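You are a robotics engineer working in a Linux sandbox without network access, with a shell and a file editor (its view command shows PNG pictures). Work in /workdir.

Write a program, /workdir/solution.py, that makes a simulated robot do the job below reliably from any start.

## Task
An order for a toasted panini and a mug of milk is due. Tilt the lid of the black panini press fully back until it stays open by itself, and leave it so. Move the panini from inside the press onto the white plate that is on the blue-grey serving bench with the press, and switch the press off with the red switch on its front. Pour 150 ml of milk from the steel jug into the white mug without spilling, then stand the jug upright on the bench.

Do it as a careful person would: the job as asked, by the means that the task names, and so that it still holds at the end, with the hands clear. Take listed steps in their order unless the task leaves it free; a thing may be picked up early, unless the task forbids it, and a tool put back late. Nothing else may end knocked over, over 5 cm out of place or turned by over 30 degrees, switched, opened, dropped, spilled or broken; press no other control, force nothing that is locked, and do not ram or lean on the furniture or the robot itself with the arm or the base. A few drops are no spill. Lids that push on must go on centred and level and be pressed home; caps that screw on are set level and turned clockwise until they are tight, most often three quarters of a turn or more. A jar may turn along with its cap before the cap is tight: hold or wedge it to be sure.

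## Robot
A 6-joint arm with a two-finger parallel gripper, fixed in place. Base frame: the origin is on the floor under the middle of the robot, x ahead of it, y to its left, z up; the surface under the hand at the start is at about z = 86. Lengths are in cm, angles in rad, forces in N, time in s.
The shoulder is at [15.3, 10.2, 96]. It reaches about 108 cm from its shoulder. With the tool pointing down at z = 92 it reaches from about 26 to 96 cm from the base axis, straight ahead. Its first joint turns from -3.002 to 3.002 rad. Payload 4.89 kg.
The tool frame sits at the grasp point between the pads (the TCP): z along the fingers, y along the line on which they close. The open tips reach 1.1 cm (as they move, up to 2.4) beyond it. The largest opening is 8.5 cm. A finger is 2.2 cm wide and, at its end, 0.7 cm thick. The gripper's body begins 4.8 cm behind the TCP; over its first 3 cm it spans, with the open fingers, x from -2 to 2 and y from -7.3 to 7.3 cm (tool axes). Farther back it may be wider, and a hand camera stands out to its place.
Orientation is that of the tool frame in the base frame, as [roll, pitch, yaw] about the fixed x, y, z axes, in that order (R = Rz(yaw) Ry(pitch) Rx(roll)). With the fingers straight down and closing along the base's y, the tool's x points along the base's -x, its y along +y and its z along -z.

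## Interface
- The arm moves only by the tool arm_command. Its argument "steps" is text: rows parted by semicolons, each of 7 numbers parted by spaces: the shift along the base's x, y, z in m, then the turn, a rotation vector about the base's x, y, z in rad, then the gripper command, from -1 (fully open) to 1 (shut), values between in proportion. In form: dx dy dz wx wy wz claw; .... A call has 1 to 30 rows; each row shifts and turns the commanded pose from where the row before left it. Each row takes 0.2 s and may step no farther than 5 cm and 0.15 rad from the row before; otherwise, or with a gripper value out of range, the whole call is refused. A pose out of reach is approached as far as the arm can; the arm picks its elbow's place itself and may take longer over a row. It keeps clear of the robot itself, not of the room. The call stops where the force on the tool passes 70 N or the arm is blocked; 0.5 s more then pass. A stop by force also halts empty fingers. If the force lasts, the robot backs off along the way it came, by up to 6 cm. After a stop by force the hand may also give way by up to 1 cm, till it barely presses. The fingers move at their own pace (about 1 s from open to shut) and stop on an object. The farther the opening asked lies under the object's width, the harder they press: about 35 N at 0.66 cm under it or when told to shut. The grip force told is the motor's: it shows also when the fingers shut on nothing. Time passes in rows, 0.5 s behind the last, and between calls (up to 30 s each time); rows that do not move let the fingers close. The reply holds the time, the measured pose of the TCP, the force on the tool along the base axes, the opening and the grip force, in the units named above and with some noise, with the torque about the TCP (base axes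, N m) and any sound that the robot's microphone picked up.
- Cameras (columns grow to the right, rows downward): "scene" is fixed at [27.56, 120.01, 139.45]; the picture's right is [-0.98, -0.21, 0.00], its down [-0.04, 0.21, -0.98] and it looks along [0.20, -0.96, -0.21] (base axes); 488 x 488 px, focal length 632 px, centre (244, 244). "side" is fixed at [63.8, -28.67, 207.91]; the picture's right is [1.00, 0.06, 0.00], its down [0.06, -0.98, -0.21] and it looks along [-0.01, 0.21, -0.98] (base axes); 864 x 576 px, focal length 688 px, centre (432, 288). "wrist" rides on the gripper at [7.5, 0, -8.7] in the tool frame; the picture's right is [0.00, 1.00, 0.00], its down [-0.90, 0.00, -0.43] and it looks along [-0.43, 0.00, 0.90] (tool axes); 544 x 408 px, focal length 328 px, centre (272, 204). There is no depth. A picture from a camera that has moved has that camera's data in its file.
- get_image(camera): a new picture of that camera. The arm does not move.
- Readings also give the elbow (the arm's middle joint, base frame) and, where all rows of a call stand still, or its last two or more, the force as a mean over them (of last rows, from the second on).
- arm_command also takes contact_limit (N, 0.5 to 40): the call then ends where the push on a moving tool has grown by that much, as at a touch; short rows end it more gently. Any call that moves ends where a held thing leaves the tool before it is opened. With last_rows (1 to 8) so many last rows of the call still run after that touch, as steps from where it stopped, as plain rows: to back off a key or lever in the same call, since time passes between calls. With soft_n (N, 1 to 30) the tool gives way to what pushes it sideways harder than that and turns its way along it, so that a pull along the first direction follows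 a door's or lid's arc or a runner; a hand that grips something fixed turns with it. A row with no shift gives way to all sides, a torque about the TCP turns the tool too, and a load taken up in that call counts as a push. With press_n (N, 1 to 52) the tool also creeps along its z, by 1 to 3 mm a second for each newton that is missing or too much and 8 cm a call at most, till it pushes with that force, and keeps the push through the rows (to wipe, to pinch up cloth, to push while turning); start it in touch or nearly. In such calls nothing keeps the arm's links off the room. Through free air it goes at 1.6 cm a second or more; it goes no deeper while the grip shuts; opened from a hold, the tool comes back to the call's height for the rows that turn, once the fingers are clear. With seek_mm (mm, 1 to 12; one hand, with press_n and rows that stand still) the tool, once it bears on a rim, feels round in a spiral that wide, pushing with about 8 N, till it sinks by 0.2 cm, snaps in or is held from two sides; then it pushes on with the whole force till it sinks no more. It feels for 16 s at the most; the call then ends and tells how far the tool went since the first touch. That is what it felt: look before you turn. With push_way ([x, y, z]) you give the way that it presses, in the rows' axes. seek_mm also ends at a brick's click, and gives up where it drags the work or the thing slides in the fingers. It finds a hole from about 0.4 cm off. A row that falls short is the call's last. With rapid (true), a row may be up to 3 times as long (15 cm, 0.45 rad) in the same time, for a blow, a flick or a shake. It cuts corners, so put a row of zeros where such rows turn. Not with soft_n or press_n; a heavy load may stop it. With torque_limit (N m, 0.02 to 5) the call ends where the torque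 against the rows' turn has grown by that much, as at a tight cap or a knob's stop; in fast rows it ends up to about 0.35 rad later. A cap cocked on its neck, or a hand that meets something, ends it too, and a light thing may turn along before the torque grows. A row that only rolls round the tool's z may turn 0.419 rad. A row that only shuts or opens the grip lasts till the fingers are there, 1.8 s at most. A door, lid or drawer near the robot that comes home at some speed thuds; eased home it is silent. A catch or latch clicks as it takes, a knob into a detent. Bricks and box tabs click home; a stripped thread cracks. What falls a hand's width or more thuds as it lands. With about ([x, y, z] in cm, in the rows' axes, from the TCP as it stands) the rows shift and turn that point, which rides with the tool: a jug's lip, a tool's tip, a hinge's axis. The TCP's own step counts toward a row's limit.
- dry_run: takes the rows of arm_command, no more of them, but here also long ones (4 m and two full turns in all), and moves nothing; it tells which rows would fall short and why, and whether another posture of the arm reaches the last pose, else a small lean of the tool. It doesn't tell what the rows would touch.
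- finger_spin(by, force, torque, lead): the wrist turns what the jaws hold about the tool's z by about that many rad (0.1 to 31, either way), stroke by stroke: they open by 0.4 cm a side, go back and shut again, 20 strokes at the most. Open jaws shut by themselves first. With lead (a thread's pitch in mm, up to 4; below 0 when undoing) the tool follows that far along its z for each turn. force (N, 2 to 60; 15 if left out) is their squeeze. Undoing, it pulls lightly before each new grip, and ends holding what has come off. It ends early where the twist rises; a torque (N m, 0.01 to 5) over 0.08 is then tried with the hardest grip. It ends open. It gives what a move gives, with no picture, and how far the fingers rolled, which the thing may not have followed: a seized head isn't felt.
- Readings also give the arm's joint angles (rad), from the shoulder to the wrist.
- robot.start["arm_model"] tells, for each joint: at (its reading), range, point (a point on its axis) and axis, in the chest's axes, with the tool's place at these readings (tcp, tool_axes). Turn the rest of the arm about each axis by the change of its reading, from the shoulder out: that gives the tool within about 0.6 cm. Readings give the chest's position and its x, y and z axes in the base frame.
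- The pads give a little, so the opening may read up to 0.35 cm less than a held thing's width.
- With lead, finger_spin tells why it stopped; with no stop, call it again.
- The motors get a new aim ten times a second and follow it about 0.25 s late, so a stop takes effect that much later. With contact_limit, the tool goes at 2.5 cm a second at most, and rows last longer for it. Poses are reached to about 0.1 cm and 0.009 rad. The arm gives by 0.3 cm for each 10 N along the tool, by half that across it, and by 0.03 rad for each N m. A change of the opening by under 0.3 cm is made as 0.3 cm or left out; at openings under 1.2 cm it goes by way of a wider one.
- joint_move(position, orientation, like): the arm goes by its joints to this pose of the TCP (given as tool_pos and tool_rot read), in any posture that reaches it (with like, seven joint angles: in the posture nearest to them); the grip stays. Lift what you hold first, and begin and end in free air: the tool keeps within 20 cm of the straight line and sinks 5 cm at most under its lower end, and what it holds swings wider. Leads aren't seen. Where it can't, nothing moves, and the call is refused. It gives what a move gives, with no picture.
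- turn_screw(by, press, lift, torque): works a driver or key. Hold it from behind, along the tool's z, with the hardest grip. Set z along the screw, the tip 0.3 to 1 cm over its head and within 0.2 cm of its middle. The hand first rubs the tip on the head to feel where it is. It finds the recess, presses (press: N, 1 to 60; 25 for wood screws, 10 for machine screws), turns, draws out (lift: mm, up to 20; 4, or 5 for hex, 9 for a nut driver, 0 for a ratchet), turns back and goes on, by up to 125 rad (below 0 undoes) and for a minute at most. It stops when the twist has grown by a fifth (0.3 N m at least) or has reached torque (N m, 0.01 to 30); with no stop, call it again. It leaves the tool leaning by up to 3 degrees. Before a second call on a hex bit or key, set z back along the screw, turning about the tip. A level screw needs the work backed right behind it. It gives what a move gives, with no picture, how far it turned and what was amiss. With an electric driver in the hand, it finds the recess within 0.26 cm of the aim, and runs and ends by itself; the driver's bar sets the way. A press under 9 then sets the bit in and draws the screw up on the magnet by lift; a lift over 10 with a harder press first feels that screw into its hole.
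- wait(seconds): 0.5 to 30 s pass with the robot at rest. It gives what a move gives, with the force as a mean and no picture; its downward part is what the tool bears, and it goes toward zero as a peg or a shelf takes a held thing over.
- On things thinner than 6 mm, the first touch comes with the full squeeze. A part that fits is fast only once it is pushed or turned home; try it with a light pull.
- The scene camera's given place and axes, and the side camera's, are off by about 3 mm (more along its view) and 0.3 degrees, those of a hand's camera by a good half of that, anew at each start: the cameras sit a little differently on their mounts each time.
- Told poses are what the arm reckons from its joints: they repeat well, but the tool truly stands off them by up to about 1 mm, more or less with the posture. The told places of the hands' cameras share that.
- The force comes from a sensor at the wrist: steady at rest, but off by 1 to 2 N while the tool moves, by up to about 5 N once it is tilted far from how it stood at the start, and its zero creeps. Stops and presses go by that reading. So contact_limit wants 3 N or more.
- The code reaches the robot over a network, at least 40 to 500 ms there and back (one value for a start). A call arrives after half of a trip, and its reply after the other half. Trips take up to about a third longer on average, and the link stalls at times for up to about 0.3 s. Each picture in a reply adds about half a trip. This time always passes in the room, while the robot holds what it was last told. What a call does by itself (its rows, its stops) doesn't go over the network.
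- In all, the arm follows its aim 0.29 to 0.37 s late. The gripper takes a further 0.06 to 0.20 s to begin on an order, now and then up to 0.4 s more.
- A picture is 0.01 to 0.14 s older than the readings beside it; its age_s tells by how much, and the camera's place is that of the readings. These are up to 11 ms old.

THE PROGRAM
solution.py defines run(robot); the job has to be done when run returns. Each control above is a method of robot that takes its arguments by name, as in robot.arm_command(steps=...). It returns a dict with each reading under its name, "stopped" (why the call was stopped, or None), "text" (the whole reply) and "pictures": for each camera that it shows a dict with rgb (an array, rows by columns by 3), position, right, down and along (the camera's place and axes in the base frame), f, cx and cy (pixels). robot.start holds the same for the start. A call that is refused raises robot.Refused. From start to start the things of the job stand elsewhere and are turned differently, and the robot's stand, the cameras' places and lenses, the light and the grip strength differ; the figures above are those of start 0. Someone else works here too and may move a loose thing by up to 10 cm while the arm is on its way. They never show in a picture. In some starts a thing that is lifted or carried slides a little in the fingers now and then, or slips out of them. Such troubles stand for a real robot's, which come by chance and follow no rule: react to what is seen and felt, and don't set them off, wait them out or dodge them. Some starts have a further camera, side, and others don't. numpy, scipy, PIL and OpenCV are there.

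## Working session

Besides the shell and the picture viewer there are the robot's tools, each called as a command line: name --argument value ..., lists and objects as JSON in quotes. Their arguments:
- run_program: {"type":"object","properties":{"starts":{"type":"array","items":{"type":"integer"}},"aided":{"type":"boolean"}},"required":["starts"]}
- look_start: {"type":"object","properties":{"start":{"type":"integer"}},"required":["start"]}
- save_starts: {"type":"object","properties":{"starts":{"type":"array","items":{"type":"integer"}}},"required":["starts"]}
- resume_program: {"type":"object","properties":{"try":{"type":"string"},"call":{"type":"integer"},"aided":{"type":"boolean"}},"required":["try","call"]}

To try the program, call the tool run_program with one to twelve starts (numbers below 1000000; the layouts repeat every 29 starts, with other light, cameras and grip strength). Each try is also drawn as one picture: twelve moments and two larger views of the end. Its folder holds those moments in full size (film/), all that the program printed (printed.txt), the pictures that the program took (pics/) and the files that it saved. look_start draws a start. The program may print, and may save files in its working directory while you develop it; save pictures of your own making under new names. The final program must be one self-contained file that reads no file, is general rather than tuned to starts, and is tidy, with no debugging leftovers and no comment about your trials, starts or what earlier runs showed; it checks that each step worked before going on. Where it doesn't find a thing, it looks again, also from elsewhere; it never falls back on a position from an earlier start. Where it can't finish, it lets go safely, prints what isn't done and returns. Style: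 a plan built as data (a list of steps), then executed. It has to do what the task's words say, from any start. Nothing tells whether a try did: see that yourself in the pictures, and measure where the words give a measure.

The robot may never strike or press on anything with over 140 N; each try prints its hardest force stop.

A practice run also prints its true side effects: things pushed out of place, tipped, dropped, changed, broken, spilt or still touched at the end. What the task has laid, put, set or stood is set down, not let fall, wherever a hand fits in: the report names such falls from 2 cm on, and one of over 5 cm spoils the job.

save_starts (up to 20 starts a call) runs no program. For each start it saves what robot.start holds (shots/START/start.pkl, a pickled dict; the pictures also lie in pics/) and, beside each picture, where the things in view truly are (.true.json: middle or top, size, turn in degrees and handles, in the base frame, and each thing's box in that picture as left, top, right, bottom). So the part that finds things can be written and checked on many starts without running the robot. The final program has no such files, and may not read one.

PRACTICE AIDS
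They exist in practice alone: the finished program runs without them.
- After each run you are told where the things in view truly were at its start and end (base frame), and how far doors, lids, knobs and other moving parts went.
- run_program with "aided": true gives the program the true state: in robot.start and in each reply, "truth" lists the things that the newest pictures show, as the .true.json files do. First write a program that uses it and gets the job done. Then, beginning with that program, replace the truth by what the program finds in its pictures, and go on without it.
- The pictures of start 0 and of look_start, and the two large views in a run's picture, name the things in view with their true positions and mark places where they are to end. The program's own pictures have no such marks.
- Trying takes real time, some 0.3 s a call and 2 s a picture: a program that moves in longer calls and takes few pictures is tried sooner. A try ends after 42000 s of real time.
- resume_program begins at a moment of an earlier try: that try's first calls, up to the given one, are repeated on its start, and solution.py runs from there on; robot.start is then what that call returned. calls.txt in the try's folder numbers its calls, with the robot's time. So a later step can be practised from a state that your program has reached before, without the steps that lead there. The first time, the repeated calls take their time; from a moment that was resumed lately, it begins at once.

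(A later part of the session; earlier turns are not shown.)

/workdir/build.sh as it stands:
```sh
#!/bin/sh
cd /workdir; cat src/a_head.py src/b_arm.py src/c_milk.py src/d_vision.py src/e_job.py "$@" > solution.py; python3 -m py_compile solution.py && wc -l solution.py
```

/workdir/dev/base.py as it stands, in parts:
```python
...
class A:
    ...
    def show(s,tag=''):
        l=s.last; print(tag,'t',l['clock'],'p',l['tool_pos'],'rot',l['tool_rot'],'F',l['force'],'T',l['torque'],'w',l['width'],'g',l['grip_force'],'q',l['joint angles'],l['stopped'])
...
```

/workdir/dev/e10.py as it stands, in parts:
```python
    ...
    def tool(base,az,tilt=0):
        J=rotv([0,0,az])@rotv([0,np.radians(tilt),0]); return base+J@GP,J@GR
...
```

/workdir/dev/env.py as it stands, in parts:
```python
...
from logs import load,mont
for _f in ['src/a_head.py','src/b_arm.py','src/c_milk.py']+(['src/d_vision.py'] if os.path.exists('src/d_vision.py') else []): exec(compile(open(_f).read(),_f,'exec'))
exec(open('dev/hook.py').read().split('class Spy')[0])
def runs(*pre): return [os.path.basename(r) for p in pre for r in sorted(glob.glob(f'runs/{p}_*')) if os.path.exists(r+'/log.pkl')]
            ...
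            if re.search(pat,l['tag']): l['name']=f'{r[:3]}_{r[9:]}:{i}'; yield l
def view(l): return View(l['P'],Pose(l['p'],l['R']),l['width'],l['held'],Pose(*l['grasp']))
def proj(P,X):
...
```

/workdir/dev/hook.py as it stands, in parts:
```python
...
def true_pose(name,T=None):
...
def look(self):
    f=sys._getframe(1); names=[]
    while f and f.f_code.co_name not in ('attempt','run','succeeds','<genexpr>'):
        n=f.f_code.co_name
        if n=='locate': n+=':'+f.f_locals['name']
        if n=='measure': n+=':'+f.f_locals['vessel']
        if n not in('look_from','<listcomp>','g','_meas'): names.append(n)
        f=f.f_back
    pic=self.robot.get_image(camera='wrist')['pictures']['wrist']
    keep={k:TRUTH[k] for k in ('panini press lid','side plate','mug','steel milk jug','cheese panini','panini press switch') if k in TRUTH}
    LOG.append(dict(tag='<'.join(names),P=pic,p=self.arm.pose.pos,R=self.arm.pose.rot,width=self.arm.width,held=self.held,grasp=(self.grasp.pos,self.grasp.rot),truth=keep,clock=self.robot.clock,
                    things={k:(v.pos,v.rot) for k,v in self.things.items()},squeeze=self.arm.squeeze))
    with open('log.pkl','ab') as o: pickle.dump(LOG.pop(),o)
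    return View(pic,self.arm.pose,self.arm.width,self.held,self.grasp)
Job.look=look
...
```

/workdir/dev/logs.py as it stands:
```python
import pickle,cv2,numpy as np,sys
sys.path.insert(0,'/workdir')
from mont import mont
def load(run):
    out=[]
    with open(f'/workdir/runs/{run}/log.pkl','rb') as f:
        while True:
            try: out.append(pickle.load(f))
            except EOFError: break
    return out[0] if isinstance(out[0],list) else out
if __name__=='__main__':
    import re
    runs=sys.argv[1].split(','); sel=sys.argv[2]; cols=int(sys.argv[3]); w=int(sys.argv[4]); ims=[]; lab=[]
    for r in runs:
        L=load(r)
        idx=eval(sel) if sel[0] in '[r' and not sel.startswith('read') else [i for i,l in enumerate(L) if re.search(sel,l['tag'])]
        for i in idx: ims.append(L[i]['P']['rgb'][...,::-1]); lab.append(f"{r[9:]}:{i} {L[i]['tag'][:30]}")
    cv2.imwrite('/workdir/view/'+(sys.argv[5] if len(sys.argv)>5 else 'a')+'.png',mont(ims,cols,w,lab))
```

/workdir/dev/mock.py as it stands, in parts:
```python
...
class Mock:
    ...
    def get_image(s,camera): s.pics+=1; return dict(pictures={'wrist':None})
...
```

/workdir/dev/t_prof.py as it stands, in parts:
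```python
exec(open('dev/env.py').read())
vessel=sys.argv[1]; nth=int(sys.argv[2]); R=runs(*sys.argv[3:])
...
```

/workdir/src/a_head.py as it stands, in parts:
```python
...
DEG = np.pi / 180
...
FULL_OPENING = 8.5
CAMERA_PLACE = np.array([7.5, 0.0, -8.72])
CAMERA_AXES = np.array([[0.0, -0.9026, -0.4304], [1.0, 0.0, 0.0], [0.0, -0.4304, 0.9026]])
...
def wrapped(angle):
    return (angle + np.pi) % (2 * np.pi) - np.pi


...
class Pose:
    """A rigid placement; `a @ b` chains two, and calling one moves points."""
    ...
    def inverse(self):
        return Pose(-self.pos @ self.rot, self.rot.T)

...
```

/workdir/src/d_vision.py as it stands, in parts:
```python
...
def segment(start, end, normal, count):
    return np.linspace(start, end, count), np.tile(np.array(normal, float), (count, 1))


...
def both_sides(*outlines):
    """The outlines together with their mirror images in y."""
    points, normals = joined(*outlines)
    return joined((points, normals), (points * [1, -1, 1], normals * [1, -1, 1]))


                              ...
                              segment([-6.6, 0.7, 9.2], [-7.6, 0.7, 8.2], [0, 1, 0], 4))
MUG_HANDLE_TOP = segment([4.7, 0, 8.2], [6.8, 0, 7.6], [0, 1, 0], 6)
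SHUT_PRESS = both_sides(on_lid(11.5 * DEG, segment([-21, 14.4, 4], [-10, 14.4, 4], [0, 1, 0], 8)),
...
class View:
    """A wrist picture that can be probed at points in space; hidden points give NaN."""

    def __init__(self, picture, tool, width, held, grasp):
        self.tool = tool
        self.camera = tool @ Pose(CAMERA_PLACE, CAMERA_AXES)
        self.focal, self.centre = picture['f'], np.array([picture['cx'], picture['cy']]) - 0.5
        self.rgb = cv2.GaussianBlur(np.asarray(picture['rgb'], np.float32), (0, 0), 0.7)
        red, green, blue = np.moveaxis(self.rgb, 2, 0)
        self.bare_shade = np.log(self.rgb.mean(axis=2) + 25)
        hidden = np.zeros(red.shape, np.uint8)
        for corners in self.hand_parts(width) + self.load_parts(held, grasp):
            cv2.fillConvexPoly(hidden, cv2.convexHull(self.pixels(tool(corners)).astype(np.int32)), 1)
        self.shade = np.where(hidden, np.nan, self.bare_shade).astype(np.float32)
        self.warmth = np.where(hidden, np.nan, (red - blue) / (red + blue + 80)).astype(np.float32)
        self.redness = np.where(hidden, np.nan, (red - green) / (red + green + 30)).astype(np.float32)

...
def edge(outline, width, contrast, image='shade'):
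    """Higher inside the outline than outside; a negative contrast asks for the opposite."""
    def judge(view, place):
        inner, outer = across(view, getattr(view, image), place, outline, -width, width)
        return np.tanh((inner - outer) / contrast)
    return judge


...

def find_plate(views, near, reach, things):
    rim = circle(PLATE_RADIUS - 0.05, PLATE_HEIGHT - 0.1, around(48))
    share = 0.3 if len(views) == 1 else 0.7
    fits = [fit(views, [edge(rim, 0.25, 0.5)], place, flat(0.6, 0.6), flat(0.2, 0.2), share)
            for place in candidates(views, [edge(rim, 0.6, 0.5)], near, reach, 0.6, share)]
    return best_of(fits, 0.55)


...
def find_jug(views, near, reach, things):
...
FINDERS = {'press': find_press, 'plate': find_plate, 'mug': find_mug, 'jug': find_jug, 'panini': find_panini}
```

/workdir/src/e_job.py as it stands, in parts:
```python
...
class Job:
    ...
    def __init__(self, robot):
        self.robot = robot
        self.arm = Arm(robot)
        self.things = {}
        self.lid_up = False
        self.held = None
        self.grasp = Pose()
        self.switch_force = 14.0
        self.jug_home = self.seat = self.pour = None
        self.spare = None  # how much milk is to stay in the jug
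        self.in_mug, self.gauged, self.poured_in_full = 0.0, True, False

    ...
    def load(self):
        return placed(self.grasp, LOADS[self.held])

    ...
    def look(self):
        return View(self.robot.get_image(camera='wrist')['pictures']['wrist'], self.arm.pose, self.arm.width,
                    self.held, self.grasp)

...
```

View /workdir/view/a.png

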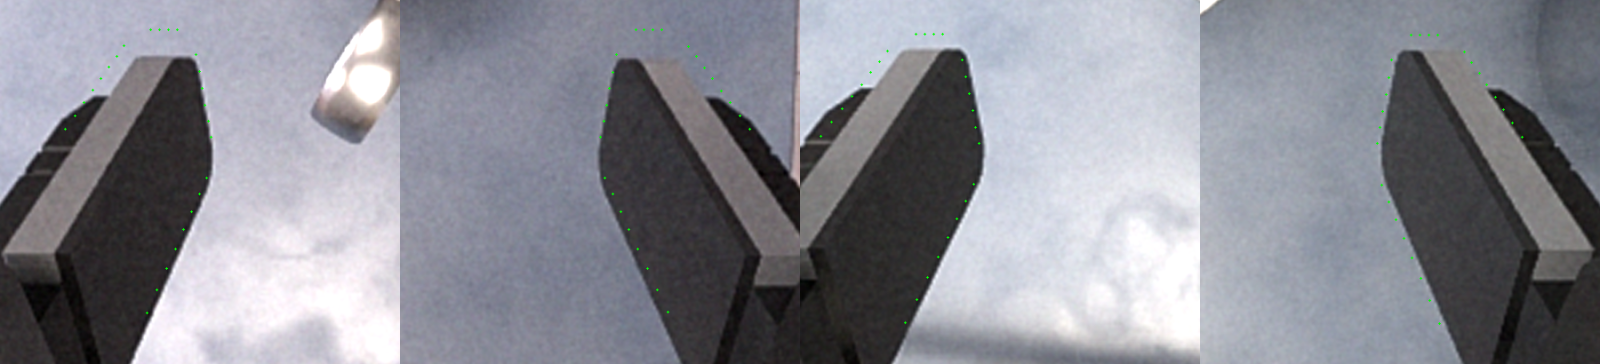

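```bash
cd /workdir && python3 - <<'E'
def sub(f,a,b):
    s=open(f).read(); assert s.count(a)==1,(f,a,s.count(a)); open(f,'w').write(s.replace(a,b))
V='src/d_vision.py'; J='src/e_job.py'
sub(V,"def __init__(self, picture, tool, width, held, grasp):","def __init__(self, picture, tool, mount, width, held, grasp):")
sub(V,"tool @ Pose(CAMERA_PLACE, CAMERA_AXES)","tool @ mount")
sub(V,"MUG_HANDLE_TOP = ","""FINGER_PADS = both_sides(segment([-1.0, FULL_OPENING / 2, -1.6], [-1.0, FULL_OPENING / 2, 0.6], [-1, 0, 0], 10),
                         segment([-0.6, FULL_OPENING / 2, 1.05], [0.7, FULL_OPENING / 2, 1.05], [0, 0, 1], 10))
MUG_HANDLE_TOP = """)
sub(V,"def find_plate(","""def finger_offset(view):
    \"\"\"How far the open fingers show off their true place, in the tool frame; None if they do not show.\"\"\"
    pose = view.tool
    for width, span in ((0.3, 0.8), (0.12, 0.25)):
        pose, score = fit([view], [edge(FINGER_PADS, width, -0.6, 'bare_shade')], pose,
                          (span, span, span, 0, 0, 0), (span / 8, span / 8, span / 8, 0, 0, 0), halvings=2)
    return (view.tool.inverse() @ pose).pos if score > 0.3 else None


def find_plate(""")
sub(J,"        self.things = {}\n","        self.mount = Pose(CAMERA_PLACE, CAMERA_AXES)\n        self.things = {}\n")
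sub(J,"""        return View(self.robot.get_image(camera='wrist')['pictures']['wrist'], self.arm.pose, self.arm.width,
                    self.held, self.grasp)""","""        picture = self.robot.get_image(camera='wrist')['pictures']['wrist']
        return View(picture, self.arm.pose, self.mount, self.arm.width, self.held, self.grasp)""")
sub('dev/hook.py',"View(pic,self.arm.pose,","View(pic,self.arm.pose,self.mount,")
sub('dev/hook.py',"squeeze=self.arm.squeeze)","squeeze=self.arm.squeeze,mount=self.mount.pos)")
sub('dev/env.py',"def view(l): return View(l['P'],Pose(l['p'],l['R']),","def view(l,off=0): return View(l['P'],Pose(l['p'],l['R']),Pose(l.get('mount',CAMERA_PLACE)-off,CAMERA_AXES),")
E
cat > dev/t_fing.py <<'E'
exec(open('dev/env.py').read())
_fit=fit; S=[]
def fit(*a,**k): r=_fit(*a,**k); S.append(r[1]); return r
OFF={}
for r in runs('014','015','016','019','024'):
    L=[l for l in load(r) if l['width']>8.4 and not l['held']][:14]; E=[]
    for l in L:
        o=finger_offset(view(l)); E.append([*(o if o is not None else [np.nan]*3),S[-1]])
    E=np.array(E); m=np.nanmedian(E,0); OFF[r]=m[:3]; err=np.abs(E[:,:3]-m[:3]).max(1)
    print(r,m.round(2),'minscore',E[:,3].min().round(2),'bad',[(round(e,2),round(s,2)) for e,s in zip(err,E[:,3]) if not e<.08])
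print(np.mean(list(OFF.values()),0),np.std(list(OFF.values()),0))
pickle.dump(OFF,open('dev/off.pkl','wb'))
E
python3 dev/t_fing.py 2>&1 | sed 's/np.float64//g'
```

```text
014_start1 [-0.12  0.01  0.05  0.62] minscore 0.34 bad [((0.11), (0.46)), ((0.28), (0.4)), ((0.7), (0.34)), ((0.85), (0.62)), ((0.99), (0.6)), ((0.97), (0.61))]
014_start23 [-0.06  0.33 -0.03  0.63] minscore 0.36 bad [((0.11), (0.44)), ((0.1), (0.45)), ((0.73), (0.36)), ((0.19), (0.62)), ((0.15), (0.63)), ((0.11), (0.63))]
014_start28 [-0.12 -0.06  0.04  0.57] minscore 0.36 bad [((0.12), (0.43)), ((1.08), (0.36)), ((0.99), (0.56)), ((0.67), (0.49))]
014_start4 [-0.02 -0.13  0.12  0.64] minscore 0.38 bad [((1.1), (0.38)), ((0.91), (0.59)), ((0.91), (0.59)), ((0.58), (0.52))]
015_start29 [-0.18  0.    0.35  0.68] minscore 0.35 bad [((0.12), (0.41)), ((0.24), (0.36)), ((1.11), (0.35)), ((0.65), (0.48)), ((0.63), (0.54))]
015_start37 [-0.09  0.12  0.18  0.78] minscore 0.36 bad [((0.08), (0.46)), ((0.11), (0.39)), ((1.11), (0.36)), ((0.69), (0.53)), ((0.67), (0.54))]
015_start40 [ 0.11  0.15 -0.11  0.78] minscore 0.35 bad [((0.14), (0.39)), ((0.67), (0.35)), ((0.17), (0.63)), ((0.86), (0.53))]
015_start42 [-0.25 -0.02  0.46  0.67] minscore 0.35 bad [((0.1), (0.43)), ((0.32), (0.38)), ((1.14), (0.35)), ((1.34), (0.53)), ((1.36), (0.52)), ((0.58), (0.53))]
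015_start47 [-0.1   0.07  0.15  0.79] minscore 0.37 bad [((0.22), (0.37)), ((1.09), (0.37)), ((0.71), (0.54)), ((0.72), (0.53))]
015_start48 [-0.28  0.05  0.16  0.73] minscore 0.36 bad [((0.12), (0.36)), ((1.1), (0.37)), ((0.94), (0.6)), ((0.63), (0.52))]
015_start50 [ 0.12 -0.03 -0.29  0.78] minscore 0.39 bad [((0.13), (0.44)), ((0.93), (0.39)), ((1.05), (0.62)), ((0.8), (0.52))]
015_start53 [-0.2  -0.14  0.18  0.7 ] minscore 0.37 bad [((0.1), (0.44)), ((0.14), (0.38)), ((1.1), (0.37)), ((0.84), (0.61)), ((0.86), (0.59)), ((0.6), (0.52))]
016_start0 [-0.12  0.07  0.2   0.59] minscore 0.26 bad [((0.36), (0.4)), ((0.12), (0.4)), ((0.65), (0.62)), ((nan), (0.26)), ((1.07), (0.38)), ((0.88), (0.54))]
016_start1 [-0.11  0.01  0.04  0.78] minscore 0.38 bad [((0.09), (0.45)), ((0.18), (0.38)), ((0.09), (0.39)), ((1.01), (0.61)), ((1.07), (0.5))]
019_start2 [-0.12  0.03  0.02  0.63] minscore 0.26 bad [((0.13), (0.4)), ((0.48), (0.4)), ((0.17), (0.38)), ((nan), (0.26)), ((1.02), (0.6)), ((0.44), (0.52))]
019_start3 [ 0.1  -0.04 -0.07  0.77] minscore 0.25 bad [((0.08), (0.4)), ((0.19), (0.41)), ((0.11), (0.43)), ((nan), (0.25)), ((1.02), (0.6))]
019_start5 [ 0.11 -0.03  0.13  0.64] minscore 0.27 bad [((0.09), (0.43)), ((0.15), (0.36)), ((0.13), (0.36)), ((nan), (0.27)), ((0.64), (0.52)), ((0.86), (0.59)), ((0.1), (0.63))]
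019_start6 [ 0.09 -0.14 -0.26  0.41] minscore 0.32 bad [((0.15), (0.4)), ((0.12), (0.73)), ((0.59), (0.36)), ((0.08), (0.72)), ((0.6), (0.33)), ((0.09), (0.71)), ((0.61), (0.32)), ((0.08), (0.73))]
019_start7 [-0.04 -0.06 -0.06  0.79] minscore 0.25 bad [((0.12), (0.42)), ((0.2), (0.36)), ((0.57), (0.35)), ((nan), (0.25)), ((0.94), (0.62)), ((0.31), (0.42))]
019_start8 [-0.12  0.01  0.08  0.63] minscore 0.28 bad [((0.11), (0.39)), ((0.67), (0.42)), ((1.13), (0.37)), ((nan), (0.28)), ((0.52), (0.55)), ((0.91), (0.62))]
024_start10 [-0.11  0.18 -0.21  0.64] minscore 0.3 bad [((0.13), (0.38)), ((nan), (0.3)), ((0.28), (0.6)), ((0.61), (0.5))]
024_start11 [ 0.11 -0.26  0.06  0.78] minscore 0.18 bad [((0.15), (0.41)), ((0.1), (0.38)), ((1.1), (0.35)), ((nan), (0.18)), ((0.72), (0.59)), ((0.09), (0.66))]
024_start12 [-0.2  -0.02  0.01  0.66] minscore 0.26 bad [((0.1), (0.4)), ((0.17), (0.41)), ((0.14), (0.37)), ((nan), (0.26)), ((0.94), (0.63)), ((0.94), (0.62))]
024_start13 [-0.21  0.11 -0.12  0.67] minscore 0.27 bad [((0.11), (0.38)), ((0.4), (0.39)), ((0.1), (0.42)), ((nan), (0.27)), ((0.11), (0.61)), ((0.11), (0.59)), ((0.33), (0.4))]
024_start6 [ 0.07 -0.13 -0.11  0.77] minscore 0.26 bad [((0.15), (0.41)), ((0.57), (0.32)), ((nan), (0.26)), ((0.76), (0.63)), ((1.15), (0.53))]
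024_start9 [ 0.   -0.17  0.06  0.48] minscore 0.19 bad [((0.16), (0.44)), ((0.3), (0.37)), ((1.09), (0.38)), ((nan), (0.19)), ((0.19), (0.4)), ((0.33), (0.41)), ((0.23), (0.41)), ((0.76), (0.63))]
[-0.06733774 -0.0039363   0.03999399] [0.11945582 0.12194538 0.1680396 ]
```

```bash
cd /workdir && python3 - <<'E'
def sub(f,a,b):
    s=open(f).read(); assert s.count(a)==1,(f,a,s.count(a)); open(f,'w').write(s.replace(a,b))
V='src/d_vision.py'
sub(V,"segment([-1.0, FULL_OPENING / 2, -1.6], [-1.0, FULL_OPENING / 2, 0.6]","segment([-1.1, FULL_OPENING / 2, -1.6], [-1.1, FULL_OPENING / 2, 0.6]")
sub(V,"[-0.6, FULL_OPENING / 2, 1.05], [0.7, FULL_OPENING / 2, 1.05]","[-0.7, FULL_OPENING / 2, 1.1], [0.7, FULL_OPENING / 2, 1.1]")
sub(V,"if score > 0.3 else None","if score > 0.55 else None")
E
cat > dev/t_cal.py <<'E'
exec(open('dev/env.py').read())
OFF={}
for r in runs('014','015','016','019','024'):
    E=[finger_offset(view(l)) for l in [l for l in load(r) if l['width']>8.4 and not l['held'] and re.match('locate:(plate|mug|jug)',l['tag'])][:5]]
    OFF[r]=np.median([e for e in E if e is not None],0)
pickle.dump(OFF,open('dev/off.pkl','wb'))
for name,pat in (('jug','^locate:jug|^take_jug'),('mug','^locate:mug'),('plate','^locate:plate')):
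    E=[[],[]]
    for r in runs('014','015'):
        for l in load(r):
            if re.search(pat,l['tag']) and not l['held']:
                t=true_pose(name,l['truth']); th={k:Pose(*x) for k,x in l['things'].items()}
                for k,off in enumerate((0,OFF[r])):
                    p=FINDERS[name]([view(l,off)],t,3.,th)
                    E[k].append([*(p.pos-t.pos)[:2],wrapped(p.yaw-t.yaw)/DEG if name=='jug' else 0])
    for k in (0,1): e=np.array(E[k]); print(name,k,len(e),'mean',e.mean(0).round(2),'sd',e.std(0).round(2),'max',np.abs(e).max(0).round(2))
_fit=fit; S=[]
def fit(*a,**k): r=_fit(*a,**k); S.append(r); return r
L=load('024_start11')
for i in (22,23,25,26,28,29):
    l=L[i]; th={k:Pose(*x) for k,x in l['things'].items()}
    for off in (0,OFF['024_start11']):
        S.clear(); p=find_jug([view(l,off)],th['jug'],3.,th); print(i,p.pos.round(2),round(p.yaw/DEG),[round(s[1],2) for s in S],end='  ')
    print()
E
python3 dev/t_cal.py
```

```text
jug 0 38 mean [0.02 0.04 0.1 ] sd [0.12 0.15 1.59] max [0.28 0.45 2.75]
jug 1 38 mean [ 0.05  0.06 -0.17] sd [0.12 0.12 1.66] max [0.28 0.3  3.87]
mug 0 12 mean [ 0.06 -0.06  0.  ] sd [0.08 0.14 0.  ] max [0.26 0.31 0.  ]
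mug 1 12 mean [ 0.09 -0.09  0.  ] sd [0.06 0.08 0.  ] max [0.17 0.25 0.  ]
plate 0 12 mean [0.1  0.05 0.  ] sd [0.09 0.18 0.  ] max [0.3  0.45 0.  ]
plate 1 12 mean [0.12 0.03 0.  ] sd [0.05 0.07 0.  ] max [0.23 0.12 0.  ]
22 [48.59 16.35 86.  ] 32 [0.66, 0.21, 0.11, 0.2, 0.17, 0.09]  22 [48.8 16.6 86. ] 32 [0.65, 0.22, 0.12, 0.16, 0.13, 0.19]  
23 [48.68 16.95 86.  ] -57 [0.69, 0.22, 0.14, 0.13, 0.17, 0.24]  23 [48.66 16.6  86.  ] 32 [0.71, 0.21, 0.13, 0.14, 0.19, 0.22]  
25 [48.41 16.17 86.  ] 35 [0.63, 0.21, 0.1, 0.09, 0.1, 0.11]  25 [48.8  16.63 86.  ] 32 [0.67, 0.2, 0.14, 0.14, 0.15, 0.09]  
26 [48.62 16.96 86.  ] -41 [0.68, 0.15, 0.2, 0.18, 0.25, 0.1]  26 [48.69 16.68 86.  ] 32 [0.71, 0.22, 0.15, 0.18, 0.17, 0.23]  
28 [48.62 16.38 86.  ] 35 [0.67, 0.18, 0.11, 0.22, 0.11, 0.09]  28 [48.82 16.68 86.  ] 32 [0.66, 0.2, 0.11, 0.14, 0.15, 0.14]  
29 [48.7  16.98 86.  ] 32 [0.71, 0.22, 0.14, 0.15, 0.18, 0.14]  29 [48.76 16.55 86.  ] 36 [0.69, 0.23, 0.14, 0.16, 0.14, 0.19]  
```

```bash
cd /workdir && ls && wc -l src/* && cat src/a_head.py src/b_arm.py
```

```text
__pycache__
build.sh
dev
mont.py
pics
runs
shots
showlog.py
solution.py
src
start0
summ.py
tools.py
view
  127 src/a_head.py
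  191 src/b_arm.py
   42 src/c_milk.py
  363 src/d_vision.py
  624 src/e_job.py
 1347 total
"""Serve a toasted panini and a mug of milk.

Lengths are in cm and angles in rad. Places are in the robot's base frame unless
a comment names another one. Everything is located with the wrist camera.
"""
from collections import namedtuple

import cv2
import numpy as np
from scipy.spatial.transform import Rotation

MILK_ML = 150.0
MILK_SHORTFALL = 8.0  # a pour that is short by more than this is topped up

BENCH = 86.0
UP = np.array([0.0, 0.0, 1.0])
DEG = np.pi / 180

# The gripper, and the wrist camera in the tool frame (axes: right, down, along).
FULL_OPENING = 8.5
CAMERA_PLACE = np.array([7.5, 0.0, -8.72])
CAMERA_AXES = np.array([[0.0, -0.9026, -0.4304], [1.0, 0.0, 0.0], [0.0, -0.4304, 0.9026]])

# The press in its own frame: origin on the bench under the hinge, x to its back.
HINGE = np.array([0.0, 0.0, 7.1])
BAR_REACH, BAR_RADIUS = 30.1, 1.1
BAR_SHUT, BAR_OPEN = 14.2 * DEG, 102.7 * DEG
GRILL_MIDDLE = np.array([-15.3, 0.0, 5.8])
SWITCH = np.array([-25.4, -11.0, 2.7])
LAMP = np.array([-24.85, -8.5, 2.7])

PANINI_LENGTH, PANINI_WIDTH, PANINI_HEIGHT = 26.8, 6.3, 3.7
PLATE_RADIUS, PLATE_HEIGHT = 10.0, 2.0

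# The mug in its own frame: origin under its axis, x to its handle.
MUG_RADIUS, MUG_BORE, MUG_HEIGHT, MUG_HANDLE = 3.9, 3.5, 9.5, 7.7

# The jug in its own frame: origin under its axis, x to its spout.
JUG_RADIUS, JUG_HEIGHT, JUG_HANDLE = 4.3, 11.0, 8.15
JUG_LIP = np.array([4.3, 0.0, JUG_HEIGHT])
JUG_HELD_AT = 7.0


class Trouble(Exception):
    """A step did not go as it should."""


# ---------------------------------------------------------------- geometry

def unit(vector):
    vector = np.asarray(vector, float)
    return vector / np.linalg.norm(vector)


def turn(x=0.0, y=0.0, z=0.0):
    """Rotation matrix of a rotation vector."""
    return Rotation.from_rotvec([x, y, z]).as_matrix()


def wrapped(angle):
    return (angle + np.pi) % (2 * np.pi) - np.pi


def heading(yaw):
    return np.array([np.cos(yaw), np.sin(yaw), 0.0])


def axes(z, x):
    """Rotation matrix with the given z axis and an x axis as near to x as can be."""
    z = unit(z)
    x = unit(np.asarray(x, float) - z * np.dot(x, z))
    return np.column_stack([x, np.cross(z, x), z])


class Pose:
    """A rigid placement; `a @ b` chains two, and calling one moves points."""

    def __init__(self, pos=(0.0, 0.0, 0.0), rot=np.eye(3)):
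        self.pos, self.rot = np.array(pos, float), np.array(rot, float)

    def __call__(self, points):
        return np.asarray(points, float) @ self.rot.T + self.pos

    def __matmul__(self, other):
        return Pose(self(other.pos), self.rot @ other.rot)

    def inverse(self):
        return Pose(-self.pos @ self.rot, self.rot.T)

    def shifted(self, shift):
        return Pose(self.pos + shift, self.rot)

    def raised(self, height):
        return self.shifted(height * UP)

    def step_to(self, other):
        """Shift and rotation vector that lead to the other pose."""
        return other.pos - self.pos, Rotation.from_matrix(other.rot @ self.rot.T).as_rotvec()

    def distance(self, other):
        """Distance along the bench."""
        return float(np.hypot(*(other.pos - self.pos)[:2]))

    @property
    def yaw(self):
        return float(np.arctan2(self.rot[1, 0], self.rot[0, 0]))


def standing(x, y, yaw=0.0, height=0.0):
    return Pose([x, y, BENCH + height], turn(z=yaw))


def line(start, end, step=4.0, swing=0.12):
    """Poses along the straight way from start (left out) to end."""
    shift, rotvec = start.step_to(end)
    count = int(max(1, np.ceil(np.linalg.norm(shift) / step), np.ceil(np.linalg.norm(rotvec) / swing)))
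    return [Pose(start.pos + shift * k, turn(*(rotvec * k)) @ start.rot)
            for k in np.arange(1, count + 1) / count]


def camera_pose(place, target, down=(1.0, 0.0, 0.0)):
    """Tool pose that puts the wrist camera at a place, looking at a target."""
    frame = axes(np.subtract(target, place), down)
    rot = np.column_stack([-frame[:, 1], frame[:, 0], frame[:, 2]]) @ CAMERA_AXES.T
    return Pose(place - rot @ CAMERA_PLACE, rot)


# ---------------------------------------------------------------- the arm

ARM_ROOT = np.array([6.0, 0.0, 96.0])
UPPER_ARM, FOREARM, WRIST_LINK, HAND = 42.5, 39.2, 10.0, 24.2
UPPER_ARM_OFFSET, FOREARM_OFFSET, WRIST_OFFSET = 13.8, 0.7, 13.4
TOOL_AT_ZERO = np.array([[-1.0, 0.0, 0.0], [0.0, 0.0, 1.0], [0.0, 1.0, 0.0]])
JOINT_LOW = np.array([-2.9, -1.55, 0.25, -1.05, 0.3, -3.0])
JOINT_HIGH = np.array([2.9, 1.85, 2.76, 4.65, 2.84, 3.0])

# Balls (x, y, z, radius) that cover the hand and its camera, in the tool frame.
HAND_BALLS = np.array(
    [[0, 0, -20, 4.2], [0, 0, -16, 4.2], [0, 0, -12, 4.2], [0, 0, -8, 3.4], [4, 0, -11, 2], [7.8, 0, -10, 2.4]]
    + [[0, side * y, z, r] for side in (-1, 1) for y, z, r in ((5, -6, 2.3), (5.2, -3, 1.7), (4.6, 0, 1.2))])


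def joints_for(pose):
    """Joint angles that put the tool at a pose, or None where there are none."""
    wrist = pose.pos - HAND * pose.rot[:, 2] - ARM_ROOT
    radius = np.hypot(wrist[0], wrist[1])
    if radius < WRIST_OFFSET + 2:
        return None
    pan = np.arctan2(wrist[1], wrist[0]) - np.arcsin(WRIST_OFFSET / radius)
    rot = turn(z=-pan) @ pose.rot
    bend = np.arccos(np.clip(rot[1, 2], -1, 1))
    lean = np.arctan2(-rot[0, 2], -rot[2, 2])
    out = np.sqrt(radius ** 2 - WRIST_OFFSET ** 2) - WRIST_LINK * np.cos(lean)
    up = wrist[2] + WRIST_LINK * np.sin(lean)
    cosine = (out ** 2 + up ** 2 - UPPER_ARM ** 2 - FOREARM ** 2) / (2 * UPPER_ARM * FOREARM)
    if abs(cosine) > 1:
        return None
    elbow = np.arccos(cosine)
    lift = np.arctan2(out, up) - np.arctan2(FOREARM * np.sin(elbow), UPPER_ARM + FOREARM * cosine)
    roll = turn(x=bend) @ turn(y=-lean) @ rot @ TOOL_AT_ZERO.T
    return np.array([pan, lift, elbow, lift + elbow - lean, bend, np.arctan2(roll[0, 2], roll[0, 0])])


def reachable(pose):
    """Joint angles for a pose if they all lie well inside their ranges, else None."""
    joints = joints_for(pose)
    inside = joints is not None and np.all(joints > JOINT_LOW) and np.all(joints < JOINT_HIGH)
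    return joints if inside else None


def within_reach(pose):
    """The pose, with the tool leaned outward just as far as the arm needs to reach it."""
    outward = np.cross(unit((pose.pos - ARM_ROOT) * [1, 1, 0]), UP)
    for lean in np.arange(0, 25, 3) * DEG:
        leaned = Pose(pose.pos, turn(*(lean * outward)) @ pose.rot)
        joints = joints_for(leaned)
        if joints is not None and joints[2] > JOINT_LOW[2] + 0.1:
            return leaned
    return pose


def arm_at(joints):
    """Tool pose at these joint angles, and balls that cover the arm's links."""
    pan, lift, elbow, flex, bend, roll = joints
    lean = lift + elbow - flex
    side = np.array([0.0, 1.0, 0.0])
    middle = UPPER_ARM * np.array([np.sin(lift), 0, np.cos(lift)])
    end = middle + FOREARM * np.array([np.sin(lift + elbow), 0, np.cos(lift + elbow)])
    wrist = end + WRIST_OFFSET * side + WRIST_LINK * np.array([np.cos(lean), 0, -np.sin(lean)])
    balls = [[*(middle * k + UPPER_ARM_OFFSET * side), 7.0 if k in (0, 1) else 5.5] for k in np.linspace(0, 1, 9)]
    balls += [[*(middle + (end - middle) * k + FOREARM_OFFSET * side), 4.5] for k in np.linspace(0, 1, 9)]
    balls += [[*(end + k * side), 5.5] for k in (FOREARM_OFFSET, WRIST_OFFSET / 2, WRIST_OFFSET)]
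    balls = np.array(balls + [[*wrist, 5.5]])
    root = Pose(ARM_ROOT, turn(z=pan))
    rot = turn(y=lean) @ turn(x=-bend) @ turn(y=roll) @ TOOL_AT_ZERO
    return root @ Pose(wrist + HAND * rot[:, 2], rot), placed(root, balls)


def placed(pose, balls):
    return np.column_stack([pose(balls[:, :3]), balls[:, 3]])


def block(pose, middle, half_x, half_y, rounding, height):
    """An upright obstacle with a rounded rectangle for its outline."""
    return [*pose([*middle, 0.0])[:2], pose.yaw, half_x, half_y, rounding, BENCH + height]


def clearance(balls, blocks):
    """Least gap between any of the balls and any of the blocks."""
    if not len(balls) or not len(blocks):
        return np.inf
    x, y, yaw, half_x, half_y, rounding, top = np.array(blocks).T
    dx, dy = balls[:, 0, None] - x, balls[:, 1, None] - y
    out_x = np.abs(dx * np.cos(yaw) + dy * np.sin(yaw)) - half_x
    out_y = np.abs(dy * np.cos(yaw) - dx * np.sin(yaw)) - half_y
    beside = np.hypot(out_x.clip(0), out_y.clip(0)) + np.maximum(out_x, out_y).clip(None, 0) - rounding
    above = balls[:, 2, None] - top
    gap = np.hypot(beside.clip(0), above.clip(0)) + np.maximum(beside, above).clip(None, 0)
    return float(np.min(gap - balls[:, 3, None]))


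def path_clearance(poses, blocks, load=np.zeros((0, 4))):
    """Least gap of the arm, the hand and its load on a path; -inf if the arm can't follow it."""
    least, before = np.inf, None
    for pose in poses:
        joints = reachable(pose)
        if joints is None or (before is not None and np.max(np.abs(joints - before)) > 1.0):
            return -np.inf
        links = arm_at(joints)[1]
        balls = np.vstack([links, placed(pose, HAND_BALLS), placed(pose, load)])
        least = min(least, clearance(balls, blocks), np.min(links[:, 2] - links[:, 3]) - BENCH)
        before = joints
    return least


def swing(start, end, step, swing_step):
    """Poses from start (left out) to end with every joint moving evenly."""
    first, last = joints_for(start), joints_for(end)
    if first is None or last is None:
        return line(start, end, step, swing_step)
    poses = [arm_at(first + (last - first) * k)[0] for k in np.linspace(0, 1, 21)]
    steps = np.array([[np.linalg.norm(part) for part in a.step_to(b)] for a, b in zip(poses, poses[1:])])
    count = int(max(1, np.ceil(20 * np.max(steps / [step, swing_step]))))
    return [arm_at(first + (last - first) * k)[0] for k in np.arange(1, count + 1) / count]


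class Arm:
    """Moves the arm and the fingers, and keeps the latest readings."""

    def __init__(self, robot):
        self.robot = robot
        self.reading = robot.start
        self.opening = FULL_OPENING

    @property
    def pose(self):
        return Pose(self.reading['tool_pos'], Rotation.from_euler('xyz', self.reading['tool_rot']).as_matrix())

    @property
    def width(self):
        return self.reading['width']

    @property
    def squeeze(self):
        return self.reading['grip_force']

    def send(self, steps, **limits):
        """Run (shift, rotation vector) steps; returns why they were stopped, or None."""
        claw = np.clip(1 - 2 * self.opening / FULL_OPENING, -1, 1)
        rows = [' '.join('%.5f' % value for value in (*shift / 100, *rotvec, claw)) for shift, rotvec in steps]
        for first in range(0, len(rows), 30):
            self.reading = self.robot.arm_command(steps='; '.join(rows[first:first + 30]), **limits)
            if self.reading['stopped']:
                return self.reading['stopped']
        return None

    def steps_through(self, poses, step=4.8, swing_step=0.145):
        dense = [self.pose]
        for pose in poses:
            dense += line(dense[-1], pose, step, swing_step)
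        return [a.step_to(b) for a, b in zip(dense, dense[1:])]

    def follow(self, poses, step=4.8, swing_step=0.145):
        """Go through the poses, expecting to meet nothing."""
        stopped = self.send(self.steps_through(poses, step, swing_step))
        if stopped:
            raise Trouble('a move was stopped: ' + stopped)

    def move(self, pose, step=4.0, swing_step=0.12):
        self.follow([pose], step, swing_step)

    def feel(self, pose, force, step=0.3):
        """Go slowly towards a pose; tells whether something was touched on the way."""
        return bool(self.send(self.steps_through([pose], step), contact_limit=force))

    def grip(self, opening):
        self.opening = opening
        self.send([(np.zeros(3), np.zeros(3))])

    def wait(self, seconds):
        self.reading = self.robot.wait(seconds=seconds)

    def route(self, goal, blocks, load=np.zeros((0, 4)), step=4.5, swing_step=0.135):
        """The lowest way to a pose that keeps clear of the blocks, or None."""
        start = self.pose
        ends = [path_clearance([pose], blocks, load) for pose in (start, goal)]
        wanted = min([3.0] + [gap - 0.3 for gap in ends if np.isfinite(gap)])
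        for height in BENCH + np.array([0, 18, 24, 30, 38, 46]):
            first, last = (within_reach(pose.raised(height - pose.pos[2])) if height > pose.pos[2] else pose
                           for pose in (start, goal))
            poses = [] if first is start else line(start, first, step, swing_step)
            poses += swing(first, last, step, swing_step)
            poses += [] if last is goal else line(last, goal, step, swing_step)
            if path_clearance(poses, blocks, load) >= wanted:
                return poses
        return None
```

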